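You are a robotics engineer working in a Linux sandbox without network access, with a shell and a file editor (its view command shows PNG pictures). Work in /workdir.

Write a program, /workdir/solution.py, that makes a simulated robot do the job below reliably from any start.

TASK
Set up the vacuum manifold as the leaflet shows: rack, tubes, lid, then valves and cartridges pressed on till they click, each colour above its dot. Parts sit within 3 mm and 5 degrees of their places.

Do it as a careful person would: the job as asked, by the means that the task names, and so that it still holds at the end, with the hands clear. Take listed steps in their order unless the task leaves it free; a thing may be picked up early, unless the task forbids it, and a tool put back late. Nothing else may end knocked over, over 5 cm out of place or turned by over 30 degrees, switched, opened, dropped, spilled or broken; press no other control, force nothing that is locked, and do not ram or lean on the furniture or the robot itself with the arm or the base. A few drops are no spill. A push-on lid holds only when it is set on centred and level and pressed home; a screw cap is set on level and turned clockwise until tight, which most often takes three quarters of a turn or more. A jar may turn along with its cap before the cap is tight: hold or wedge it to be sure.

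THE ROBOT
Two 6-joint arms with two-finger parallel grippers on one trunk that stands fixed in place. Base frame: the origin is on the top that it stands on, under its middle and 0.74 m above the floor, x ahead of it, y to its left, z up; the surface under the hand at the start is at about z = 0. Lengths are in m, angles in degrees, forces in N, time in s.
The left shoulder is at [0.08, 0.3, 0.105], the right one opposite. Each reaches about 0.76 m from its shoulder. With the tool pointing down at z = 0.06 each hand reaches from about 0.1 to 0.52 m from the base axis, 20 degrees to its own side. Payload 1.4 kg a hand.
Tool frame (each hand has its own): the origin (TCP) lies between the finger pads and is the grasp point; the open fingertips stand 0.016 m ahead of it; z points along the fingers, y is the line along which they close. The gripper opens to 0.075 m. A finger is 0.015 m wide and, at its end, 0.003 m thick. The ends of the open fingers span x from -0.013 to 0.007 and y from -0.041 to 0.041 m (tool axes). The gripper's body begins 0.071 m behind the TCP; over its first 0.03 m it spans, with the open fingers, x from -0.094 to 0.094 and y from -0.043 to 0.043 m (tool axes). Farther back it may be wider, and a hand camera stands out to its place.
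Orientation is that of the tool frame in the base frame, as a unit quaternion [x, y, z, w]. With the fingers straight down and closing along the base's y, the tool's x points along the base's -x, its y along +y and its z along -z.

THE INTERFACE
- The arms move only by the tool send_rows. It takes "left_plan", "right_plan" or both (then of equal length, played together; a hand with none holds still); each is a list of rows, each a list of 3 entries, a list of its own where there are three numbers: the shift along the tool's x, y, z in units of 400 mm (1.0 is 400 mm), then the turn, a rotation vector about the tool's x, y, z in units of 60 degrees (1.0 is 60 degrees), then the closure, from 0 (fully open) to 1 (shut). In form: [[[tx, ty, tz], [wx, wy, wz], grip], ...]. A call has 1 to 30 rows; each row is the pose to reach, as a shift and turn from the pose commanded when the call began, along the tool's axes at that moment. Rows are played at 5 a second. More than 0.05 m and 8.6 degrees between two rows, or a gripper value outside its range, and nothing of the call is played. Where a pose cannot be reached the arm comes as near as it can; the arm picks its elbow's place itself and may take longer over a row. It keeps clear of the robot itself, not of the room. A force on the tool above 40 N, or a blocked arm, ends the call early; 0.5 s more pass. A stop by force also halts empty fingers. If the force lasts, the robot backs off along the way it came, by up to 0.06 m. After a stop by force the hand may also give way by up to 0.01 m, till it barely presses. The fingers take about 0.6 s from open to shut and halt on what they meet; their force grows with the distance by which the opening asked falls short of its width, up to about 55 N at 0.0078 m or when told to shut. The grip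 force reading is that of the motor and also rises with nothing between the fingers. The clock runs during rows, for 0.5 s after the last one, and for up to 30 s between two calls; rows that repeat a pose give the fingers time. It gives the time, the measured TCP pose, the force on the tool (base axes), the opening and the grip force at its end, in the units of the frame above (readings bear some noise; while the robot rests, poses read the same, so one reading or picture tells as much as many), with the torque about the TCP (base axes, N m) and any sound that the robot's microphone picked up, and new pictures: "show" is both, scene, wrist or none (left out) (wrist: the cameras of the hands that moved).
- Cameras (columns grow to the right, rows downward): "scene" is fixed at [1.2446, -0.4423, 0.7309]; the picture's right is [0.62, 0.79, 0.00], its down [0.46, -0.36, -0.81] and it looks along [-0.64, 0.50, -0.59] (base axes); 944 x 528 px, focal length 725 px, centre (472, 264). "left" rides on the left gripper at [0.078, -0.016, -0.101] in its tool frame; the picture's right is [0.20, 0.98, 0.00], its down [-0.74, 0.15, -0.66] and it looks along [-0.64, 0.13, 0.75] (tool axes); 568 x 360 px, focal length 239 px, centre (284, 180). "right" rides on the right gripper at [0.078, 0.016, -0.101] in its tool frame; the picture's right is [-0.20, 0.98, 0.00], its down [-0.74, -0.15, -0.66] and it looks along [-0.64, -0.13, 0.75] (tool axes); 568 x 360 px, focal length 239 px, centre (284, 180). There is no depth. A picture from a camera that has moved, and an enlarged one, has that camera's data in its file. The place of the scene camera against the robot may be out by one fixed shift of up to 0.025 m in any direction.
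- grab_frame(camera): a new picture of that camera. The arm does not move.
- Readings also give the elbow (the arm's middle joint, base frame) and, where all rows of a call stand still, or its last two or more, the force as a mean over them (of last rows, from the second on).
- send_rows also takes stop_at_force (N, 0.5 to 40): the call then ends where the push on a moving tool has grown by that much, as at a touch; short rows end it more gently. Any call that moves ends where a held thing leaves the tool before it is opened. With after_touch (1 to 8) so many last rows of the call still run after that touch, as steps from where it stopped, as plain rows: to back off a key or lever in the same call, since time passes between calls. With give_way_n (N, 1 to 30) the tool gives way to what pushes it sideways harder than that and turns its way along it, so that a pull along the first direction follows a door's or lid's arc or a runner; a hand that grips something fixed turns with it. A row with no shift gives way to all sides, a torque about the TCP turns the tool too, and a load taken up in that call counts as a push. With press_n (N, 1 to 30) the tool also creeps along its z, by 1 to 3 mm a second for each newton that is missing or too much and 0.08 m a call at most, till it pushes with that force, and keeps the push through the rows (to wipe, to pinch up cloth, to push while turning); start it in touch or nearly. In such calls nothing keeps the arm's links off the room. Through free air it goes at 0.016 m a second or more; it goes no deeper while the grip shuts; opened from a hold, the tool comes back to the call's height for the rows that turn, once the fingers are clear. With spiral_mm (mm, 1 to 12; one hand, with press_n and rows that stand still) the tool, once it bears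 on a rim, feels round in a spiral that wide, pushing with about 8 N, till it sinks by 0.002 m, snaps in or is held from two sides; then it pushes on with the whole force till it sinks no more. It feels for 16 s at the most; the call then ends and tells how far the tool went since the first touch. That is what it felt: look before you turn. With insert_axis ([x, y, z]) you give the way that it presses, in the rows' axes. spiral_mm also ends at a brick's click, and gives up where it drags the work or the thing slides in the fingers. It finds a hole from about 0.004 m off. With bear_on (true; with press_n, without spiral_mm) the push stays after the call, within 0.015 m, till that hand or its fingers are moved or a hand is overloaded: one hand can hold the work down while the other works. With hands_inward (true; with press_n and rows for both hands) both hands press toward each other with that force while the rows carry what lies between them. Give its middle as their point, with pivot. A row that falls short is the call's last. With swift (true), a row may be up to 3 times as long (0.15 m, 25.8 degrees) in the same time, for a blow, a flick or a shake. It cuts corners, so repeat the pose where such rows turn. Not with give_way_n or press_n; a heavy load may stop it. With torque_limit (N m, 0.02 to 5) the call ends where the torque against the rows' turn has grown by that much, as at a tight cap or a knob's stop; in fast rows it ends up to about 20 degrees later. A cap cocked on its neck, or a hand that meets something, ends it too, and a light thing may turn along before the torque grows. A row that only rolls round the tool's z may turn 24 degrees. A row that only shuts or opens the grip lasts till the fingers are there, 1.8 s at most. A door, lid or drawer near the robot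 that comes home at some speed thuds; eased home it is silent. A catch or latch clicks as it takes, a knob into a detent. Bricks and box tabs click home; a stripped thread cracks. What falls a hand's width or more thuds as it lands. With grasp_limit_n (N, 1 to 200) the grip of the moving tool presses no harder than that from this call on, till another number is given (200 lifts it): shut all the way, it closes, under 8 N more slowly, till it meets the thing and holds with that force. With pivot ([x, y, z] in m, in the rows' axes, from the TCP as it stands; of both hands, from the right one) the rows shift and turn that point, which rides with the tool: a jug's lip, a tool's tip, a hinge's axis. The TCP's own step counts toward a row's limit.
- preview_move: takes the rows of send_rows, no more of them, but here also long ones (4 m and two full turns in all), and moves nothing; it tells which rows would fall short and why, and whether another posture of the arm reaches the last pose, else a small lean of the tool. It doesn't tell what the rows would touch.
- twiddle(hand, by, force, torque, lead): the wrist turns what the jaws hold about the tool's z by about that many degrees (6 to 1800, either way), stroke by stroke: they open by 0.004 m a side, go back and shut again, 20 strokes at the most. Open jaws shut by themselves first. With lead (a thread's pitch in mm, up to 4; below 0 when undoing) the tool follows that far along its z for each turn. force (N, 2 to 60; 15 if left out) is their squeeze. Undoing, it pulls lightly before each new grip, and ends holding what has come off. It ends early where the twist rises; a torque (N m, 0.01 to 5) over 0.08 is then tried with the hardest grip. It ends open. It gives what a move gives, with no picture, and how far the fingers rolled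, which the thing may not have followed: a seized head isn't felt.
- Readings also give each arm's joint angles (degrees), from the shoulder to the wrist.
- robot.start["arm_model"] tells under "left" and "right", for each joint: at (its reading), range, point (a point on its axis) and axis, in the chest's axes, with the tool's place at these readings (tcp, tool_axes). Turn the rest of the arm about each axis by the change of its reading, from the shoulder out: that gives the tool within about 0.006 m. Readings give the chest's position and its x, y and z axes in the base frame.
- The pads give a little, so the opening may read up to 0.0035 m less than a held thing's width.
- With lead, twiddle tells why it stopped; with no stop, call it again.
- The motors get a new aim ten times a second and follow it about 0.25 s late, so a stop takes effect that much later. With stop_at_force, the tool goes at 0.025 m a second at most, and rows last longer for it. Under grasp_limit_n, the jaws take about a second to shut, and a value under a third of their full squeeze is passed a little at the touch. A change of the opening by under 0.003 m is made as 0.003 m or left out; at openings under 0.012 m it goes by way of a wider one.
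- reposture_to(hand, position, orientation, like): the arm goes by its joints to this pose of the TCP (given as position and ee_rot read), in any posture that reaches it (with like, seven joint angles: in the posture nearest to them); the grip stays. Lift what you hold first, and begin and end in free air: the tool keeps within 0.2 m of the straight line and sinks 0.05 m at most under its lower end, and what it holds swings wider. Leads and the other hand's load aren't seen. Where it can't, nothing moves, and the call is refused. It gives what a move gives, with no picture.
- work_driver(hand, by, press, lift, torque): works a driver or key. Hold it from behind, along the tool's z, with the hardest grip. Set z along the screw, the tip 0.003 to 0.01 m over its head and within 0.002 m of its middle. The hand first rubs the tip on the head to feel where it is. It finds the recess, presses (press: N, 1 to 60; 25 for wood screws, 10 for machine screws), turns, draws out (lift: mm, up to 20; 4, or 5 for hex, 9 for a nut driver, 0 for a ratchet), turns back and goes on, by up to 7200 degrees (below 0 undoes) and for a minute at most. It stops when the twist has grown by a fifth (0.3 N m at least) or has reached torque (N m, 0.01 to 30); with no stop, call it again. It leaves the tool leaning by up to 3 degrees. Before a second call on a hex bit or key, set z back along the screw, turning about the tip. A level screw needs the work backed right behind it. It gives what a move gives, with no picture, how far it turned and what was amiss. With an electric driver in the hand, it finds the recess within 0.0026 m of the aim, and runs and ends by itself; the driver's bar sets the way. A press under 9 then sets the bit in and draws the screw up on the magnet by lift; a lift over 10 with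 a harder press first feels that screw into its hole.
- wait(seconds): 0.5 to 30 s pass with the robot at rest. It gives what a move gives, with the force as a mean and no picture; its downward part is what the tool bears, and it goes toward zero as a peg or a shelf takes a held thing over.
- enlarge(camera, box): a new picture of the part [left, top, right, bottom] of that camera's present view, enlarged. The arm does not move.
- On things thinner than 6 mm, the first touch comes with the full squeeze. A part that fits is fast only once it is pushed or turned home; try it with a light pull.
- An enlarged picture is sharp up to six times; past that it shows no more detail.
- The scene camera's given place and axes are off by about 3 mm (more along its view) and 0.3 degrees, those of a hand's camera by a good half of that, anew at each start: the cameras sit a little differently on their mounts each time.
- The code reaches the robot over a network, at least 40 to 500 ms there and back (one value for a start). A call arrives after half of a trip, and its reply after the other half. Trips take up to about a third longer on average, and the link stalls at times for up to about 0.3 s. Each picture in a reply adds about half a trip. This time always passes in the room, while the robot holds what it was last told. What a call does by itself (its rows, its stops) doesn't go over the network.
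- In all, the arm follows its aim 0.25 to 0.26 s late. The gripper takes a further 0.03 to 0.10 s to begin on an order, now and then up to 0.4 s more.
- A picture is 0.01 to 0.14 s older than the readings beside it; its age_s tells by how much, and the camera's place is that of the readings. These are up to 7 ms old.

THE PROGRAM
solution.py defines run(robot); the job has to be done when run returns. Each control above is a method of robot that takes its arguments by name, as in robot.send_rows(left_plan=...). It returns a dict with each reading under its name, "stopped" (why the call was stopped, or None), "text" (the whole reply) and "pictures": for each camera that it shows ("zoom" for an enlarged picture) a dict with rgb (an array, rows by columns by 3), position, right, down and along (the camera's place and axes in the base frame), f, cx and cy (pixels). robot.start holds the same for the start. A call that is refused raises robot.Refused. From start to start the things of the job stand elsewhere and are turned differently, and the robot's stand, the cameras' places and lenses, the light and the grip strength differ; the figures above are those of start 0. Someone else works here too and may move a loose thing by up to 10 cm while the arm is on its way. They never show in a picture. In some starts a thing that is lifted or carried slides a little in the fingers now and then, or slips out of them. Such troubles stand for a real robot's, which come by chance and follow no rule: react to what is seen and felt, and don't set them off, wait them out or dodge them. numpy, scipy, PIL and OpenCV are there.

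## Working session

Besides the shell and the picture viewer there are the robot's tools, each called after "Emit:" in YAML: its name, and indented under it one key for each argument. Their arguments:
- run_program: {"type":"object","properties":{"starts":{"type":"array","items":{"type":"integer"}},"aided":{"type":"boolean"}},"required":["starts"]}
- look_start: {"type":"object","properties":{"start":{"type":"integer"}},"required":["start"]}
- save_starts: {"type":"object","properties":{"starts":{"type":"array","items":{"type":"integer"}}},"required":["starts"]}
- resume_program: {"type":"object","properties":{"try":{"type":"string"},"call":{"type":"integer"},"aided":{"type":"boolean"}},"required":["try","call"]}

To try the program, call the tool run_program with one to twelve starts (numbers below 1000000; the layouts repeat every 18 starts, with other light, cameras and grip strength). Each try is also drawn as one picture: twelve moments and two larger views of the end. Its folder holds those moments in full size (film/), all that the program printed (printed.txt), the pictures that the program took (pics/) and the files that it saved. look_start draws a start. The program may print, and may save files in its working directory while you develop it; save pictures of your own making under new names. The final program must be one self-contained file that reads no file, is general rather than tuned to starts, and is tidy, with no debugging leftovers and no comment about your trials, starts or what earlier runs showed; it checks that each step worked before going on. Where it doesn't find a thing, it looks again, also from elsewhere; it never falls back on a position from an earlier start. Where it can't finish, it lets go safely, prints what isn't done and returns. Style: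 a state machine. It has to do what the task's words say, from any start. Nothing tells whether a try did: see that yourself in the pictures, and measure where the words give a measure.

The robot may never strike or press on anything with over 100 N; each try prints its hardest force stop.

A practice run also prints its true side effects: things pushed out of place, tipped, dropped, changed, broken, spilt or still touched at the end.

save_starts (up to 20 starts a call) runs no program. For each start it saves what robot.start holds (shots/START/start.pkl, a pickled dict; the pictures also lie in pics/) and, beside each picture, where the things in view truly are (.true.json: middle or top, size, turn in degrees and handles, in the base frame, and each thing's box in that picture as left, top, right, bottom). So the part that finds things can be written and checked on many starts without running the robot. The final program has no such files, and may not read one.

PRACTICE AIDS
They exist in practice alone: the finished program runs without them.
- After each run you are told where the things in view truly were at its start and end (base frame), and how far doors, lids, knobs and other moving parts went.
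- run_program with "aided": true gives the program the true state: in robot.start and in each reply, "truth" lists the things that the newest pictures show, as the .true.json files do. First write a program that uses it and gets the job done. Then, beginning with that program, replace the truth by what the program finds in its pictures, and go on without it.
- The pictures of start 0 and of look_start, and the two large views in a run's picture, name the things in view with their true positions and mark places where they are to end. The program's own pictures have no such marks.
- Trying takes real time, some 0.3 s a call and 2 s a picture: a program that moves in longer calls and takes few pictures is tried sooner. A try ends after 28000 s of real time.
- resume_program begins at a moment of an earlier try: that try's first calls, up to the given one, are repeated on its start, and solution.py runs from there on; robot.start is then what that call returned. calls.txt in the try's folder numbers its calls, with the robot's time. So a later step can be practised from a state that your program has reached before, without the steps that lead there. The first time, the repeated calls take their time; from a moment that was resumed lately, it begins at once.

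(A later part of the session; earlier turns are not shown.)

```bash
cd /workdir && ls && wc -l src/*.py && cat solution.py && cat build.py && cat dev/wrap.py
```

```text
build.py
dev
pics
runs
shots
solution.py
src
start0
tmp
   198 src/10_geometry.py
   240 src/20_shapes.py
   308 src/30_vision.py
   304 src/40_world.py
   391 src/50_find.py
   329 src/60_plan.py
   176 src/70_arms.py
    80 src/75_eyes.py
   363 src/80_task.py
  2389 total
import sys; sys.path.insert(0,'/workdir/dev')
import wrap
def run(robot): wrap.main(robot,limit=4200,setbacks=7)
import glob,sys
src=''.join(open(f).read() for f in sorted(glob.glob('/workdir/src/*.py')))
open('/workdir/dev/sol.py','w').write(src)
import os; os.environ['OPENBLAS_NUM_THREADS']='1'
import pickle,time,traceback,sys
from rec import Rec
import sol
from sol import *
cv2.setNumThreads(1)
np.set_printoptions(precision=1,suppress=True,linewidth=200)
class Pk(pickle.Pickler):
    def persistent_id(s,o): return 'robot' if isinstance(o,Rec) else None
    def reducer_override(s,o):
        if isinstance(o,Aspects): return Aspects,([],o.centre,o.reach)
        return NotImplemented
class Un(pickle.Unpickler):
    robot=None
    def persistent_load(s,k): return s.robot
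def dump(o,f):
    with open(f,'wb') as g: Pk(g).dump(o)
def load(f,robot=None,fresh=True):
    u=Un(open(f,'rb')); u.robot=robot; o=u.load()
    w=o[0].world if isinstance(o[0],Job) else o[0]
    if fresh:
        for t in w.everything:
            t.solids=SHAPES[t.kind](t.colour); t.aspects=Aspects([(t,np.eye(4),t.solids)],t.centre,t.reach); t.__dict__.setdefault('sureness',0.)
        if w.rack.fitted: w.tank.regroup()
    return o
def show(t):
    P=t.pose(); p=t.parent; return '%s@%s %s l%.1f y%.1f'%(t.name,getattr(p,'name','hand' if t.world.in_hand(t) else 'bench'),t.middle()*1000,lean_of(P)/DEG,(np.arctan2(P[1,2],P[0,2]) if t.colour else yaw_of(P))/DEG)
def tw(M): return twist_of(M)/spread(1,1)
class Stop(BaseException): pass
def main(robot,resume=None,stop=None,limit=3600,setbacks=6,setup=None):
    r=Rec(robot); os.makedirs('snap',exist_ok=True); t0=time.time(); n0=0
    sol.print=lambda *a:(r.say('!!',*a),print(*a))
    if resume: job,name=load(f'/workdir/runs/{resume[0]}/snap/s{resume[1]}.pkl',r)
    else: job=Job(r); name='survey'
    if resume and len(resume)>2: name=resume[2]
    if setup: setup(job)
    w=job.world
    ov=Eyes.view
    def view(s,c,p):
        v=ov(s,c,p); v.src=(c,{k:(cv2.imencode('.png',np.asarray(x),[cv2.IMWRITE_PNG_COMPRESSION,1])[1] if k=='rgb' else x) for k,x in p.items()},PAINT_RGB[1]/np.median(s.bench_colours[c] or [PAINT_RGB[1]],0)); return v
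    Eyes.view=view
    ob=sol.observe
    def observe(w,views,sought=(),*a):
        dump((w,[v.src for v in views],list(sought),*a),f'snap/o{r.n}.pkl'); t=time.process_time()
        before={t:(t.known,t.middle(),t.local) for t in w.everything}; hands={h:w.hands[h].pose() for h in SIDES}
        out=ob(w,views,sought,*a); s=''
        for th,(k,m,l) in before.items():
            if k and not th.known: s+=' LOST '+th.name+';'
            elif th.known and w.in_hand(th): s+=' inhand %s;'%tw(th.local@inverse(l))
            elif th.known and (not k or norm(th.middle()-m)>0.003) and r.n>14: s+=' '+show(th)+';'
        h=job.arm.hand if job.arm else 'left'
        r.say('  look %.1fs'%(time.process_time()-t),h,'hand',(w.hands[h].pose()-hands[h])[:3,3]*1000,s); return out
    sol.observe=observe
    os_=Arm.settle
    def settle(s,*a,**k):
        n=r.n; m=os_(s,*a,**k); r.say('  settle %.1f in %d'%(m,r.n-n)); return m
    Arm.settle=settle
    op=Arm.press
    def press(s,F,*a):
        op(s,F,*a); r.say('  press',F,'height %.1f'%(job.height_over_seat()*1000))
    Arm.press=press
    def wrapstate(nm,f):
        def g(self):
            if not os.path.exists(f'snap/s{r.n}.pkl'): dump((job,nm),f'snap/s{r.n}.pkl')
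            th=job.thing; s=''
            if th and nm in('insert','press','release','back_out'): s='off %s'%tw(inverse(job.seat_pose())@th.pose())
            if th and nm=='grasp':
                G=inverse(job.stance.pose)@job.stance.tool; s='%s %s slant %.0f at %s open %.0f cost %.1f q %s'%(show(th),job.arm.hand,np.arctan2(-G[2,0],-G[2,2])/DEG,G[:3,3]*1000,job.stance.opening*1000,job.stance.cost,(w.joints_for(job.arm.hand,job.stance.tool)/DEG).round())
            if nm=='carry': s='w %.1f'%(job.arm.opening()*1000)
            r.say(nm.upper(),th.name if th and nm=='reach' else '',s,'(real %.0f cpu %.0f)'%(time.time()-t0,time.process_time()) if nm=='choose' else '')
            if (stop and stop(job,nm)) or time.time()-t0>limit or (nm=='recover' and job.count('dev',t0)>setbacks) or os.path.exists('/workdir/STOP'): raise Stop()
            return f(self)
        return g
    names=list(vars(Job)); 
    for nm in names[names.index('survey'):names.index('leave')+1]: setattr(Job,nm,wrapstate(nm,getattr(Job,nm)))
    try: job.run(getattr(job,name))
    except Stop: r.say('stopped by dev')
    except Exception: r.say(traceback.format_exc()); print('CRASH')
    r.say('END',[t.name for t in w.everything if t.fitted],'real %.0f cpu %.0f'%(time.time()-t0,time.process_time()))
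    dump((job,'end'),'snap/end.pkl')
```

```bash
cd /workdir && cat src/80_task.py | head -520
```

```text
# ---------------------------------------------------------------------------------------------
# The job, as a state machine: each state does one step, checks it, and names the next state
# ---------------------------------------------------------------------------------------------

PARKED = (60, -30, 75, 82, 0, 0)
OVERVIEWS = ((0, -20, 115, 68, 43, -98), (17, -2, 89, 69, 51, -73), (-6, -11, 47, 71, 11, 105),
             (-1, 31, 50, 55, 43, 109), (-55, -25, 124, 41, -37, 70))
MOUTHS = {"rack": (112 * MM,), "tube": (56 * MM, 16 * MM), "lid": (LID_SEAT,), "valve": (TIP,), "cartridge": (TIP,)}
TOLERANCES = {"rack": spread((1, 1, 3), (1.2, 1.2, 0.5)), "tube": spread((1.3, 1.3, 3), (2, 2, 8)),
              "lid": spread((1, 1, 3), (1.2, 1.2, 0.5)), "valve": spread((0.6, 0.6, 2.5), (1.5, 1.5, 8)),
              "cartridge": spread((0.6, 0.6, 2.5), (1.5, 1.5, 8))}
SQUEEZE = {"tube": 30}
PUSHES = (FULL_PUSH - 1, FULL_PUSH + 2)


class Job:
    MOST_PICKS, MOST_SEARCHES, MOST_SETBACKS = 16, 9, 40

    def __init__(self, robot):
        self.robot, self.world, self.random = robot, World(robot.start), np.random.default_rng(0)
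        self.eyes = Eyes(robot, self.world, self.random)
        self.arms = {hand: Arm(robot, self.world, hand, self.random) for hand in SIDES}
        self.thing, self.arm = self.world.rack, self.arms["left"]
        self.errand = self.stance = self.stopped = None
        self.tries = collections.Counter()

    def run(self, state):
        while state:
            try:
                state = state()
            except (Setback, self.robot.Refused) as setback:
                print(f"Setback: {setback}")
                self.stopped = setback.arm if isinstance(setback, Stopped) else None
                state = self.recover if self.count("setbacks") < self.MOST_SETBACKS + 8 else None
        undone = [thing.name for thing in self.order() if not thing.fitted]
        print("Not in place: " + ", ".join(undone) if undone else "The manifold is set up.")

    # Helpers

    def count(self, *key):
        self.tries[key] += 1
        return self.tries[key]

    def giving_up(self):
        return self.tries["setbacks", ] >= self.MOST_SETBACKS

    def order(self):
        """The things in the leaflet's order; of a kind the farthest comes first, so that none is in the way."""
        world = self.world
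        colours = sorted(COLOURS, key=lambda colour: -norm(carry(world.tank.pose(), (PORT_X[colour], 0, 0))))
        tubes, valves, cartridges = ([world.parts[kind, colour] for colour in colours] for kind in ("tube",) + PUSH_FITS)
        return [world.rack] + tubes + [world.lid] + valves + cartridges

    def missing(self):
        """What has to be looked for: things that aren't known, and the tank while it may be the other way round."""
        world = self.world
        return [thing for thing in [world.tank] + self.order() + [world.stand, world.leaflet, world.board]
                if not thing.known or thing is world.tank and thing.sureness < SURE / 3]

    def park(self, hand):
        if travel(self.world.arms[hand].joints(), mirrored(hand, PARKED)) > 0.05:
            self.arms[hand].travel_to(mirrored(hand, PARKED))

    def go(self, hand, goal):
        """Takes an arm to a posture; the other arm makes way if it has to."""
        postures = np.linspace(self.world.arms[hand].joints(), goal, 20)
        if self.tries["failures", self.thing] > 1 or not arms_apart(self.world, hand, postures).all():
            self.park(other(hand))
        self.arms[hand].travel_to(goal)

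    def watch(self, hand, points):
        """Takes an idle arm to where its camera shows some points."""
        goal = self.eyes.lookout(hand, points)
        if travel(self.world.arms[hand].joints(), goal) > 0.01:
            self.arms[hand].travel_to(goal)

    def seat_pose(self):
        """Where the present thing has to get, turned about its axis as it is now if that is free."""
        holder, seat = seat_on(self.world, self.thing)
        spin = yaw_of(inverse(holder.pose()) @ self.thing.pose())
        return holder.pose() @ seat @ turn(2, {"lid": 0, "rack": np.pi * np.round(spin / np.pi)}.get(self.thing.kind, spin))

    def tool_over_seat(self, height):
        return self.seat_pose() @ shift(z=height) @ inverse(self.thing.local)

    def height_over_seat(self):
        return (inverse(self.seat_pose()) @ self.thing.pose())[2, 3]

    def holding(self):
        return self.arm.held() and self.arm.opening() > max(self.stance.width - 6 * MM, 1.2 * MM)

    def check_grip(self):
        if not self.holding():
            raise Setback(f"the {self.thing.name} isn't in the fingers")

    def expect_jostling(self):
        """What the present thing touches on its way in may shift a little."""
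        for holder in seat_on(self.world, self.thing)[0].lineage():
            holder.loosen(SEATED.get(holder.kind, 6 * RESTING))

    def look_at_work(self, sought=()):
        """Looks at the present thing with all three cameras."""
        thing, hand = self.thing, self.arm.hand
        focus = thing.middle() - (0.02 if thing.kind in PUSH_FITS else 0.05) * UP
        span = 0.26 if thing.kind in PUSH_FITS else 0.42
        views = [self.eyes.whole(hand)] + [self.eyes.close_up(camera, focus, span) for camera in ("scene", other(hand))]
        return observe(self.world, views, sought)

    def look_around(self, sought):
        """Looks at the whole bench, with each hand's camera from where it is."""
        halves = (0.58, 0.22)[:1 + any(thing.colour for thing in sought)]
        views = [self.eyes.whole(camera) for camera in self.world.cameras]
        observe(self.world, views + [self.eyes.close_up("scene", (x, 0.07, 0.03), 0.7) for x in halves], sought, ANYWHERE)

    # States

    def survey(self):
        """Looks over the bench from several sides, which also shows how the arms and cameras are off."""
        world, overview = self.world, self.tries["overviews", ]
        if overview == len(OVERVIEWS):
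            return self.choose
        for hand, arm in self.arms.items():
            arm.travel_to(mirrored(hand, OVERVIEWS[overview]))
        if not world.things():
            observe(world, [self.eyes.whole("scene")], [world.stand], ANYWHERE)
        self.look_around([thing for thing in world.large if not thing.known])
        self.count("overviews")
        return self.survey

    def choose(self):
        """Takes the next thing in order."""
        world = self.world
        pending = [thing for thing in self.order() if not thing.fitted]
        if self.giving_up():
            return self.leave
        if not pending:
            return self.review
        self.thing = pending[0]
        if any(thing in (self.thing, world.tank) or self.tries["searches", thing] < 2 for thing in self.missing()):
            return self.search
        self.errand = Errand(world, self.thing, self.random)
        return self.reach

    def search(self):
        """Looks for what is missing, each time from other places."""
        missing = self.missing()
        attempt = [self.count("searches", thing) for thing in missing][0]
        if attempt > self.MOST_SEARCHES and missing[0] in (self.thing, self.world.tank):
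            print(f"The {missing[0].name} can't be found.")
            return self.leave
        for hand in self.arm.hand, other(self.arm.hand):
            if attempt % 3:
                self.go(hand, mirrored(hand, OVERVIEWS[(attempt - 1) % len(OVERVIEWS)]))
            else:
                self.watch(hand, missing[0].middle() + 0.04 * ring(UP, 6))
        self.look_around([thing for thing in missing if not thing.known])
        for thing in set(missing) - set(self.missing()):
            self.tries["searches", thing] = 0
        return self.choose

    def reach(self):
        """Brings an open hand close to the thing, and sees whether it still is where it was."""
        thing, world = self.thing, self.world
        if self.count("picks", thing) > self.MOST_PICKS:
            print(f"The {thing.name} can't be put in place.")
            return self.leave
        stance = self.errand.pick_up(min(0.5 * self.tries["failures", thing], 2))
        if not stance:
            return self.inspect
        self.stance, self.arm = stance, self.arms[stance.hand]
        planned = untwisted(thing, thing.pose())
        if abs(self.arm.opening() - stance.opening) > 1.5 * MM:
            self.arm.set_opening(stance.opening)
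        self.go(stance.hand, world.joints_for(stance.hand, shift(*stance.way) @ stance.tool))
        observe(world, [self.eyes.whole(stance.hand), self.eyes.close_up("scene", thing.middle(), 0.2 + 2 * thing.reach)], [thing])
        if not thing.known:
            return self.choose
        moved = untwisted(thing, thing.pose()) @ inverse(planned)
        if thing.kind == "rack" and moved[0, 0] < 0:
            moved = thing.pose() @ turn(2, np.pi) @ inverse(planned)
        self.stance = stance._replace(pose=moved @ stance.pose, tool=moved @ stance.tool)
        return self.grasp if is_near(stance.tool, self.stance.tool, 6 * MM, 6 * DEG) else self.reach

    def inspect(self):
        """No grasp is in reach: takes a closer look at how the thing lies."""
        hand = self.random.choice(list(SIDES))
        self.park(other(hand))
        self.watch(hand, carry(self.thing.pose(), self.thing.skin[::10]))
        observe(self.world, [self.eyes.close_up(camera, self.thing.middle(), 0.35) for camera in (hand, "scene")], [self.thing])
        return self.choose

    def grasp(self):
        """Closes the fingers on the thing and lifts it."""
        thing, arm, stance = self.thing, self.arm, self.stance
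        arm.settle(shift(*stance.way) @ stance.tool, np.zeros(3), spread(2.5, 3), 2)
        arm.glide(stance.tool)
        if arm.settle(stance.tool, np.zeros(3), spread(1.3, 2.5), 2) > 4:
            raise Setback(f"the fingers don't get around the {thing.name}")
        arm.set_opening(0, grasp_limit_n=SQUEEZE.get(thing.kind, 200))
        if abs(arm.opening() - stance.width + 1 * MM) > 3.2 * MM:
            thing.known = False
            raise Setback(f"the fingers missed the {thing.name}")
        off = twist_of(inverse(arm.tool()) @ stance.tool) * (SLIDING > 0)
        unsure = np.sqrt(np.diag(self.world.doubt(thing, arm.frame, arm.tool()))) * (SLIDING > 0)
        thing.put(arm.tool() @ nudge(off) @ inverse(stance.tool) @ stance.pose, np.hypot(unsure, SLIDING / 3) + GRIPPED,
                  arm.frame, arm.tool())
        arm.clicked, self.tries["carries", ] = False, 0
        arm.glide(shift(z=stance.lift) @ arm.tool())
        self.check_grip()
        return self.carry

    def carry(self):
        """Takes the thing over its seat, or over a free spot from where it can be taken better."""
        thing, arm = self.thing, self.arm
        seat_open = self.count("carries") <= 5 and self.world.tank.known and not self.giving_up()
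        stance, at_seat = self.errand.put_down(arm.hand, seat_open)
        if not stance or self.tries["carries", ] > 8:
            return self.set_down
        self.stance = stance
        self.go(arm.hand, self.world.joints_for(arm.hand, shift(z=stance.lift) @ stance.tool))
        self.check_grip()
        return self.align if at_seat else self.lay_down

    def lay_down(self):
        """Lays the thing on the free spot."""
        thing, arm, stance = self.thing, self.arm, self.stance
        observe(self.world, [self.eyes.whole(arm.hand), self.eyes.close_up("scene", thing.middle(), 0.3 + 2 * thing.reach)])
        tool = stance.pose @ inverse(thing.local)
        if not is_near(tool, stance.tool, 4 * MM, 6 * DEG):
            return self.carry
        arm.glide(shift(z=-3 * MM) @ tool, stride=5 * MM, free_air=False)
        pose = shift(*(thing.middle() - carry(stance.pose, thing.centre))[:2]) @ stance.pose
        thing.put(shift(z=-carry(pose, thing.skin)[:, 2].min()) @ pose, 2 * freedom(thing, pose))
        arm.let_go(stance.opening, stance.way)
        return self.reach if self.world.tank.known and not self.giving_up() else self.choose

    def set_down(self):
        """No planned spot can be reached: lowers the thing on to what is under it."""
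        thing, arm = self.thing, self.arm
        tools = shift(z=-np.arange(0, 0.4, 2 * MM)) @ arm.tool()
        postures = self.world.joints_for(arm.hand, tools)
        postures = postures[:1 + np.cumprod(joint_margin(postures[1:]) > 0).sum()]
        gaps = Room(self.world, self.world.obstacles(thing)).clearance(arm.hand, postures, arm.opening(), 0.0, thing)
        arm.glide(tools[np.cumprod(gaps[1:] > GRAZE).sum()], free_air=False)
        thing.put(thing.pose(), spread(5, 10))
        thing.known = False
        arm.let_go(arm.opening() + 14 * MM, 0.03 * unit(UP - arm.tool()[:3, 2]))
        return self.choose

    def align(self):
        """Holds the thing just over the mouth of its seat, by sight."""
        thing, arm, mouth = self.thing, self.arm, MOUTHS[self.thing.kind][0]
        self.watch(other(arm.hand), carry(self.seat_pose(), np.vstack([ring(UP, 4) * 6 * MM + z * UP for z in (mouth, mouth + 0.025)])))
        for look in range(2):
            self.look_at_work()
            if not self.world.tank.known:
                raise Setback("the tank is out of sight")
            if not is_near(self.tool_over_seat(ENTRY[thing.kind] - self.stance.lift), self.stance.tool, 8 * MM, 6 * DEG):
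                return self.back_out
            if not look:
                arm.glide(self.tool_over_seat(mouth + 6 * MM))
            arm.settle(self.tool_over_seat(mouth + 6 * MM), thing.local[:3, 3], TOLERANCES[thing.kind], 4)
            self.check_grip()
        return self.press if thing.kind in PUSH_FITS else self.insert

    def insert(self):
        """Lowers the thing into its seat; where it catches on a rim, it feels around for the way in."""
        thing, arm = self.thing, self.arm
        self.expect_jostling()
        lowest = ENTRY[thing.kind] - self.stance.lift
        heights = [mouth - 14 * MM for mouth in MOUTHS[thing.kind] if mouth - 14 * MM > lowest + 5 * MM] + [lowest - 2 * MM]
        for height in heights:
            arm.glide(self.tool_over_seat(height), stride=5 * MM, free_air=False)
            for radius in (2.5 * MM, 5 * MM, None):
                if self.height_over_seat() < height + 8.5 * MM:
                    break
                if not radius:
                    return self.back_out
                arm.feel_around(self.tool_over_seat(self.height_over_seat() - 12 * MM), thing.pose(), radius,
                                0 if thing.colour else radius / thing.reach)
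                arm.glide(self.tool_over_seat(height), stride=5 * MM, free_air=False)
        self.check_grip()
        return self.release

    def press(self):
        """Sets the tip of a push fit into its socket, and presses till it clicks."""
        arm = self.arm
        self.expect_jostling()
        arm.glide(self.tool_over_seat(-2 * MM), stride=4 * MM, free_air=False)
        for force in PUSHES:
            if not 1 * MM < self.height_over_seat() < TIP + 5 * MM or not self.holding():
                break
            if force != PUSHES[0]:
                arm.feel_around(self.tool_over_seat(-6 * MM), self.thing.pose(), 3 * MM, 0.0)
            arm.press(force)
            if arm.clicked:
                return self.release
        return self.back_out

    def back_out(self):
        """The thing didn't go in, or has shifted in the fingers: lifts it for another try."""
        self.arm.glide(shift(z=max(ENTRY[self.thing.kind] - self.height_over_seat(), 0)) @ self.arm.tool(), free_air=False)
        self.check_grip()
        return self.carry

    def release(self):
        """Lets go of the seated thing."""
        thing, holder, pose = self.thing, seat_on(self.world, self.thing)[0], self.seat_pose()
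        thing.put(pose, SEATED[thing.kind], holder, pose)
        thing.fitted = True
        self.arm.let_go(self.stance.opening, self.stance.way)
        return self.verify

    def verify(self):
        """Looks whether the thing sits where it should; if need be, again from elsewhere."""
        thing = self.thing
        if thing not in self.look_at_work([thing]):
            self.watch(self.arm.hand, carry(self.seat_pose(), thing.skin[::10]))
            self.look_at_work([thing])
        thing.fitted = thing.known and is_near(self.seat_pose(), thing.pose(), 4 * MM, 5 * DEG)
        if not thing.fitted:
            raise Setback(f"the {thing.name} doesn't sit in its place")
        thing.put(thing.pose(), SEATED[thing.kind] / 2, seat_on(self.world, thing)[0], thing.pose())
        self.world.tank.regroup()
        return self.choose

    def recover(self):
        """Gets the hands out of trouble after a setback."""
        thing, arm = self.thing, self.arm
        self.count("failures", thing)
        if self.holding() and arm.clicked:
            return self.release
        if arm.held() and not self.holding():
            thing.put(shift(z=-carry(thing.pose(), thing.skin)[:, 2].min()) @ thing.pose(), spread(5, 10))
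            thing.known, thing.sureness = False, 0.0
            return self.choose
        if not arm.held() and arm.closure == 1:
            arm.let_go(self.stance.opening, self.stance.way)
        elif self.stopped:
            self.stopped.back_off()
        return self.carry if arm.held() else self.survey

    def review(self):
        """Looks the finished work over once more."""
        for hand in self.arm.hand, other(self.arm.hand):
            self.go(hand, mirrored(hand, OVERVIEWS[1]))
        on_top = [thing for thing in self.order() if thing.kind in PUSH_FITS]
        observe(self.world, [self.eyes.close_up(camera, self.world.lid.middle() + 0.04 * UP, 0.4) for camera in self.world.cameras], on_top)
        for self.thing in on_top:
            self.thing.fitted = self.thing.known and is_near(self.seat_pose(), self.thing.pose(), 6 * MM, 12 * DEG)
        return self.leave if all(thing.fitted for thing in on_top) else self.choose

    def leave(self):
        """Takes the hands clear."""
        for hand in self.arm.hand, other(self.arm.hand):
            self.park(hand)


def run(robot):
    job = Job(robot)
    job.run(job.survey)
```

```bash
cd /workdir && cat src/60_plan.py
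```

```text
# ---------------------------------------------------------------------------------------------
# Free space and paths
# ---------------------------------------------------------------------------------------------

def probe(solids, spacings_mm, margin_mm=None):
    """Points on solids, each with the distance that it has to keep; by default that grows from the fingertip."""
    points = np.vstack([skin_points([solid], spacing * MM) for solid, spacing in zip(solids, spacings_mm)])
    margins = 0.8 * MM + 0.035 * norm(points - 18 * MM * UP) if margin_mm is None else np.full(len(points), margin_mm * MM)
    return points.astype(np.float32), margins.astype(np.float32)


FINGER_PROBES = {side: probe(solids, (5, 11, 14)) for side, solids in FINGER_SHAPES.items()}
HAND_PROBES = {hand: probe(solids, (17, 19, 11)) for hand, solids in HAND_SHAPES.items()}
CAMERA_PROBE = probe(CAMERA_SHAPE, (12,), 5)
LINK_PROBES = {k: probe(LINK_SHAPES[k], (32, 32, 32), 10) for k in (2, 3)}
GRAZE = -2 * MM
ROOMY = 16 * MM


def joint_margin(joints):
    """Distance to the nearest end of a joint's range, or to a stretched elbow; negative out of reach."""
    to_ends = np.minimum(joints - JOINT_LOW, JOINT_HIGH - joints).min(-1)
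    return np.nan_to_num(np.minimum(to_ends, 0.4 * (joints[..., 2] - STRETCHED)), nan=-1.0)


class Room:
    """Distances to a set of shapes: coarse ones from a lattice, and exact ones where it matters."""

    CELL, FAR = 10 * MM, 50 * MM
    LOW, HIGH = np.array([-0.35, -0.8, -0.05]), np.array([1.1, 0.8, 0.75])

    def __init__(self, world, shapes):
        self.world, self.shapes = world, shapes + [world.arm_shapes(hand)[0] for hand in SIDES]
        axes = [np.arange(low, high, self.CELL) for low, high in zip(self.LOW, self.HIGH)]
        self.field = np.tile(np.minimum(axes[2], self.FAR).astype(np.float32), (len(axes[0]), len(axes[1]), 1))
        for _, pose, solids in self.shapes:
            for solid in (solid for solid in solids if solid.hard):
                ends = carry(pose, solid.centre)[:, None] + np.array([-1, 1]) * (solid.reach + self.FAR)
                window = tuple(slice(*np.searchsorted(axis, end)) for axis, end in zip(axes, ends))
                points = np.stack(grid(*[axis[part] for axis, part in zip(axes, window)]), -1)
                block = self.field[window]
                np.minimum(block, solid.distance(carry(inverse(pose), points)).reshape(block.shape), out=block)

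    def least_gap(self, probes, enough):
        """For each pose of the probes, each given as (poses, points, margins): the least room to spare."""
        least, slack = np.full(len(probes[0][0]), enough), 0.87 * self.CELL
        for poses, points, margins in probes:
            alive = np.flatnonzero(least > 3 * GRAZE)
            for part in np.array_split(alive, len(alive) * len(points) // 200000 + 1):
                placed = carry(poses[part].astype(np.float32), points)
                cells = (placed / self.CELL + np.float32(0.5 - self.LOW / self.CELL)).astype(np.int32)
                gaps = self.field.flat[np.ravel_multi_index(np.moveaxis(cells, -1, 0), self.field.shape, "clip")] - margins
                bound = least[part] = np.minimum(least[part], gaps.min(1) + slack)
                row, column = np.nonzero((gaps - slack < bound[:, None]) & (bound[:, None] > 3 * GRAZE))
                if len(row):
                    exact = distances(self.shapes, placed[row, column], enough + margins.max())
                    np.minimum.at(least, part[row], exact - margins[column])
        return least

    def clearance(self, hand, joints, opening, enough, held=None):
        """The room that an arm has to spare at each of some postures; exact up to `enough`."""
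        links = self.world.arms[hand].links(joints)
        tool = links[-1] @ self.world.hands[hand].local
        probes = [(tool @ self.world.cameras[hand].local, *CAMERA_PROBE), (tool, *HAND_PROBES[hand])]
        probes += [(tool @ shift(y=side * opening / 2), *FINGER_PROBES[side]) for side in (-1, 1)]
        probes += [(links[k], *points) for k, points in LINK_PROBES.items()]
        if held:
            probes.append((tool @ held.local, held.skin, 0.03 * norm(carry(held.local, held.skin))))
        return self.least_gap(probes, enough)


def travel(first, second):
    """About how far an arm's parts move between postures."""
    return norm((second - first) * (0.5, 0.5, 0.4, 0.25, 0.2, 0.12))


def find_path(world, hand, goal, random):
    """Postures that lead from the present one to a goal, straight in the joints; None if there are none."""
    held, opening = world.held_by(hand), world.openings[hand]
    room = Room(world, world.obstacles(held) + world.arm_shapes(other(hand)))
    ends = np.array([world.arms[hand].joints(), goal])
    at_ends = room.clearance(hand, ends, opening, ROOMY, held)

    def free(joints):
        needed = (at_ends + 0.1 * travel(ends, joints[:, None])).min(1)
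        return room.clearance(hand, joints, opening, ROOMY, held) > np.minimum(needed, ROOMY) - 1.5 * MM

    def passable(first, second):
        return free(np.linspace(first, second, int(travel(first, second) / (8 * MM)) + 2)).all()

    if passable(*ends):
        return [goal]
    tools = world.tool_at(hand, ends)
    back, up = grid((0, 0.05, 0.12), (0.02, 0.06, 0.12, 0.2))
    offsets = up[:, None, None] * UP - back[:, None, None] * unit((tools[:, :3, 3] - SHOULDER[hand]) * (1, 1, 0))
    raised = world.joints_for(hand, shift(*np.moveaxis(offsets, -1, 0)) @ tools).reshape(-1, 6)
    drawn = ends[0] + random.integers(3, size=(90, 1)) / 2 * (ends[1] - ends[0])
    drawn += random.normal((0, -20, 0, -5, 0, 0), (15, 15, 20, 25, 20, 20), drawn.shape) * DEG * random.uniform(0.2, 1.3, (90, 1))
    vias = np.vstack([raised, drawn])
    vias = vias[joint_margin(vias) > 3 * DEG]
    nodes = np.vstack([ends, vias[free(vias)]])
    lengths, checked = travel(nodes[:, None], nodes) + 0.08, set()
    while len(checked) < 400:
        before = dijkstra(lengths, indices=1, return_predecessors=True)[1]
        if before[0] < 0:
            break
        route = [0]
        while route[-1] != 1:
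            route.append(before[route[-1]])
        for leg in itertools.pairwise(route):
            if leg not in checked and not passable(*nodes[list(leg)]):
                lengths[leg] = lengths[leg[::-1]] = np.inf
            checked.add(leg)
        if np.isfinite(lengths[route[:-1], route[1:]]).all():
            return list(nodes[route[1:]])
    return None


# ---------------------------------------------------------------------------------------------
# Grasps
# ---------------------------------------------------------------------------------------------

STIFFNESS = np.array([80.0, 80.0, 80.0, 10.0, 10.0, 10.0])
PUSH_FITS = ("valve", "cartridge")
FULL_PUSH = 26.0
ENTRY = {"rack": 126 * MM, "tube": 120 * MM, "lid": 42 * MM, "valve": 22 * MM, "cartridge": 22 * MM}
LIFT = 52 * MM
STAND_OFF = 45 * MM
REGRASP_COST = 2.0

Grips = collections.namedtuple("Grips", "tools widths costs")
Stance = collections.namedtuple("Stance", "hand pose tool width opening way lift cost")


def risk(clearance):
    return 2 * np.exp(-np.maximum(clearance, 2 * GRAZE) / (1.5 * MM))


def untwisted(thing, pose):
    """The pose with a round part's turn about its own axis, which means nothing, set by a rule."""
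    if not thing.colour:
        return pose
    heading, lean = np.arctan2(pose[1, 2], pose[0, 2]), lean_of(pose)
    spin = -heading * np.sign(np.cos(lean)) if np.sin(lean) < 0.5 else 0.0
    return flat(*pose[:3, 3], heading) @ turn(1, lean) @ turn(2, spin)


def spins_of(thing, pose):
    """The turns about its own axis that leave a thing as it is."""
    if not thing.colour:
        return np.array([0.0, np.pi])[:2 if thing.kind == "rack" else 1]
    if np.sin(lean_of(pose)) < 0.5:
        return np.arange(0, 360, 10) * DEG
    return np.add.outer((0, 180), (0, -7, 7, -15, 15, -25, 25)).ravel() * DEG


def grips_on(world, hand, thing):
    """Poses of the tool in a thing's frame at which the pads, and nothing else, touch it."""
    slants = (0, 20, 35, 42, 48, 54, 60, 67, 75, 82, 90)
    if thing.colour:
        slants += (105, 120, 135, 160, 180, -20, -40, -60, -90, -120)
    spots = {  # heading, place along the heading, height, width, cost
        "rack": [(heading, 0, z, width, cost) for heading, width, cost in ((0, 12, 0), (90, 16, 0.2)) for z in (84, 91)],
        "lid": [(heading, x, 46.5, 28, -x / 50) for heading in (0, 180) for x in (0, -20, -40)],
        "tube": [(0, 0, 93, 16, 0), (0, 0, 84, 16, 0), (0, 0, 55, 16, 0.5)],
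        "valve": [(0, 0, 20, 16, 0), (0, 0, 24, 16, 0.2)],
        "cartridge": [(0, 0, 26, 15.5, 0), (0, 0, 42, 15.5, 0.1), (0, 0, 56, 15.5, 0.3), (0, 0, 3.5, 4.4, 1)]}[thing.kind]
    spot, slant, depth = grid(np.arange(len(spots)), slants, (5, 11, 13))
    heading, along, height, width, cost = np.array(spots)[spot].T
    tools = (turn(2, heading * DEG) @ shift(along * MM, 0, height * MM) @ turn(1, np.pi - slant * DEG)
             @ shift(2 * MM, 0, -depth * MM))
    aloft = shift(z=1.0)
    shape, placed = [(thing, aloft, thing.solids)], aloft @ tools
    fits = distances(shape, carry(placed @ shift(y=(width / 2 + 2) * MM), FINGER_PROBES[1][0])).min(1) > 1.2 * MM
    fits &= distances(shape, carry(placed, HAND_PROBES[hand][0])).min(1) > 6 * MM
    fits &= distances(shape, carry(placed @ world.cameras[hand].local, CAMERA_PROBE[0])).min(1) > 8 * MM
    return Grips(tools[fits], width[fits] * MM, (cost + np.interp(depth, (5, 11, 13), (0, 0.2, 0.6)))[fits])


class Stances:
    """The ways in which a hand can hold a thing at some poses, come and go; each with a cost."""

    def __init__(self, room, hand, poses, spins, grips, lifts, spare, push=0.0, gaps_mm=(9, 5.5, 3)):
        self.room, self.hand, self.poses, self.grips, self.spare = room, hand, poses, grips, spare
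        pose, grip, spin = grid(np.arange(len(poses)), np.arange(len(grips.tools)), spins)
        tool = poses[pose] @ turn(2, spin) @ grips.tools[grip]
        joints, lift = room.world.joints_for(hand, tool), np.broadcast_to(lifts, len(poses))[pose]
        margin = np.minimum(joint_margin(joints), joint_margin(room.world.joints_for(hand, shift(z=lift) @ tool)))
        cost = grips.costs[grip] / 2 + np.exp(-margin / (10 * DEG)) + 2 * tool[:, 2, 1] ** 2 + 0.1 * norm(joints[:, 4:]) ** 2
        if push:
            give = force_torques(joint_twists(hand, joints), tool[:, :3, 3], -push * UP) / STIFFNESS
            margin, cost = np.minimum(margin, joint_margin(joints + give) + spare), cost + 2 * np.abs(give[:, 4])
        self.columns = dict(pose=pose, grip=grip, spin=spin, tool=tool, joints=joints, lift=lift, cost=cost,
                            width=grips.widths[grip])
        self.keep((margin > spare) & (tool[:, 2, 2] < 0.1))
        self.keep(self.gap_at(np.zeros(3), self["width"] + 4 * MM, 0.0) > GRAZE)
        self.keep(self.gap_at(self["lift"][:, None] / 2 * UP, self["width"] + 8 * MM, 0.0) > GRAZE)
        self.choose_openings(np.array(gaps_mm) * MM)
        self.choose_ways()

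    def __getitem__(self, name):
        return self.columns[name]

    def keep(self, rows):
        self.columns = {name: column[rows] for name, column in self.columns.items()}

    def gap_at(self, offset, opening, enough, rows=slice(None)):
        """The room to spare with the tools shifted; very little where that is out of reach."""
        joints = self.room.world.joints_for(self.hand, shift(*offset.T) @ self["tool"][rows])
        gaps, reached = np.full(len(joints), -1.0), joint_margin(joints) > self.spare / 2
        gaps[reached] = self.room.clearance(self.hand, joints[reached], opening[reached], enough)
        return gaps

    def choose_openings(self, gaps):
        risks = np.array([risk(self.gap_at(4 * MM * UP, self["width"] + 2 * gap, 4 * MM)) + risk(gap) for gap in gaps])
        self.columns.update(opening=self["width"] + 2 * gaps[risks.argmin(0)], cost=self["cost"] + risks.min(0))

    def choose_ways(self):
        """The open hand comes and goes from above or, where that is tight, more along its fingers."""
        way, least = np.zeros((len(self["cost"]), 3)), np.full(len(self["cost"]), -1.0)
        for share in (0.0, 0.5, 0.9):
            rows = np.flatnonzero(least < 2.9 * MM)
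            offset = STAND_OFF * unit((1 - share) * UP - share * self["tool"][rows, :3, 2])
            gaps = np.min([self.gap_at(part * offset, self["opening"][rows], 3 * MM, rows) for part in (0.3, 0.65, 1)], 0)
            better = gaps > least[rows]
            way[rows[better]], least[rows[better]] = offset[better], gaps[better]
        self.columns.update(way=way, cost=self["cost"] + risk(least) - risk(3 * MM))
        self.keep(least > GRAZE)

    def least_by(self, name, extra=0.0):
        """The least cost for each pose or for each grip."""
        out = np.full(len(self.poses if name == "pose" else self.grips.tools), np.inf)
        np.minimum.at(out, self[name], self["cost"] + extra)
        return out

    def best(self, extra=0.0):
        """The cheapest stance, in a list that is empty if there is none."""
        costs = self["cost"] + extra
        return [Stance(self.hand, self.poses[self["pose"][k]] @ turn(2, self["spin"][k]),
                       *[self[name][k] for name in ("tool", "width", "opening", "way", "lift")], costs[k])
                for k in np.argsort(costs)[:1] if np.isfinite(costs[k])]


def cheapest(stances):
    return min(stances, key=lambda stance: stance.cost, default=None)


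class Errand:
    """How to get a thing to its seat.  Where no one grip serves at both ends, the thing is laid down
    on the bench between, and taken anew by either hand."""

    SPARE = 6 * DEG

    def __init__(self, world, thing, random):
        self.world, self.thing, self.random = world, thing, random
        self.grips = {hand: grips_on(world, hand, thing) for hand in SIDES}
        self.seating = {hand: self.at_seat(hand, self.grips[hand], self.SPARE).least_by("grip") for hand in SIDES}

    def at_seat(self, hand, grips, spare):
        """Stances at the seat.  What goes down into the tank may be let go a little above it."""
        thing = self.thing
        holder, seat = seat_on(self.world, thing)
        seat = untwisted(thing, holder.pose() @ seat)
        drops = np.array([0, 6, 12, 20, 30, 42] if thing.kind in ("rack", "tube") else [0]) * MM
        room = Room(self.world, self.world.obstacles(thing) + [(thing, seat, thing.solids)])
        stances = Stances(room, hand, shift(z=drops) @ seat, spins_of(thing, seat), grips, ENTRY[thing.kind] - drops,
                          spare, FULL_PUSH * (thing.kind in PUSH_FITS))
        stances["cost"][:] += 50 * drops[stances["pose"]]
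        return stances

    def resting_poses(self, room):
        thing, count = self.thing, 3000
        poses = flat(*self.random.uniform((0.1, -0.28), (0.6, 0.36), (count, 2)).T, 0.0,
                     self.random.uniform(-np.pi, np.pi, count))
        poses = poses @ turn(1, STEADY_LEANS[thing.kind][1] if thing.colour else 0.0)
        poses[:, 2, 3] -= carry(poses[0], thing.skin)[:, 2].min()
        outline = carry(poses, thing.skin[ConvexHull(thing.skin).vertices])
        standing = room.field[:, :, np.searchsorted(np.arange(room.LOW[2], 1, room.CELL), 0.005):][..., :12] < 6 * MM
        open_bench = ndimage.distance_transform_edt(~standing.any(2), room.CELL)
        spots = carry(poses, thing.skin[::max(len(thing.skin) // 80, 1)])[..., :2]
        free = open_bench[tuple(np.moveaxis(np.rint((spots - room.LOW[:2]) / room.CELL).astype(int), -1, 0))].min(1)
        good = (free > (45 if thing.colour else 22) * MM) & (outline[..., 1].min(1) > WORK_AREA[0, 1] + (0.08 if thing.colour else 0.02))
        return poses[good][:150 if thing.colour else 400]

    def rests(self):
        """Poses on the bench, the cost from each of them to the seat, and that from each grip by way of them."""
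        room = Room(self.world, self.world.obstacles(self.thing))
        poses = self.resting_poses(room)
        stances = {hand: self.at_rest(room, hand, poses, self.grips[hand], self.SPARE) for hand in SIDES}
        onward = self.seating
        for _ in range(3):
            values = REGRASP_COST + np.min([s.least_by("pose", onward[hand][s["grip"]]) for hand, s in stances.items()], 0)
            onward = {hand: np.minimum(self.seating[hand], s.least_by("grip", values[s["pose"]]))
                      for hand, s in stances.items()}
        return poses, values, onward

    def at_rest(self, room, hand, poses, grips, spare):
        return Stances(room, hand, poses, (0.0, np.pi)[:1 + (self.thing.kind != "lid")], grips, LIFT / 2, spare, gaps_mm=(9,))

    def pick_up(self, shuffle=0.0):
        """The stance for taking the thing where it is, or None.  With `shuffle`, another than the best may come."""
        thing, pose = self.thing, untwisted(self.thing, self.thing.pose())
        room, lowest = Room(self.world, self.world.obstacles()), carry(pose, thing.skin)[:, 2].min()
        in_tank = (np.abs(carry(inverse(self.world.tank.pose()), thing.middle())[:2]) < (0.1, 0.045)).all()
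        lift = max(TANK_RIM + 12 * MM - lowest, LIFT / 2) if in_tank else LIFT
        stances = [Stances(room, hand, pose[None], spins_of(thing, pose), self.grips[hand], lift, self.SPARE) for hand in SIDES]

        def best(onward):
            return cheapest(stance for s in stances for stance in s.best(
                onward[s.hand][s["grip"]] + shuffle * self.random.random(len(s["grip"]))))

        direct = best(self.seating)
        return direct if direct and direct.cost < REGRASP_COST + 1.2 else best(self.rests[2])

    def put_down(self, hand, seat_open=True):
        """With the thing in a hand: the next stance or None, and whether that is at the seat."""
        thing, world = self.thing, self.world
        grip = Grips(inverse(thing.local)[None], np.array([world.openings[hand] + 1.5 * MM]), np.zeros(1))
        direct = cheapest(self.at_seat(hand, grip, self.SPARE / 2).best()) if seat_open else None
        if direct and direct.cost < REGRASP_COST + 1.2:
            return direct, True
        poses, values, _ = self.rests
        rise, rest = grid(np.array([0, 3, 8]) * MM, np.arange(len(poses)))
        stances = self.at_rest(Room(world, world.obstacles(thing)), hand, shift(z=rise) @ poses[rest], grip, self.SPARE / 2)
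        aside = cheapest(stances.best((np.minimum(values, 50)[rest] + 300 * rise)[stances["pose"]]))
        return (direct, True) if direct and (not aside or direct.cost < aside.cost + 1) else (aside, False)
```

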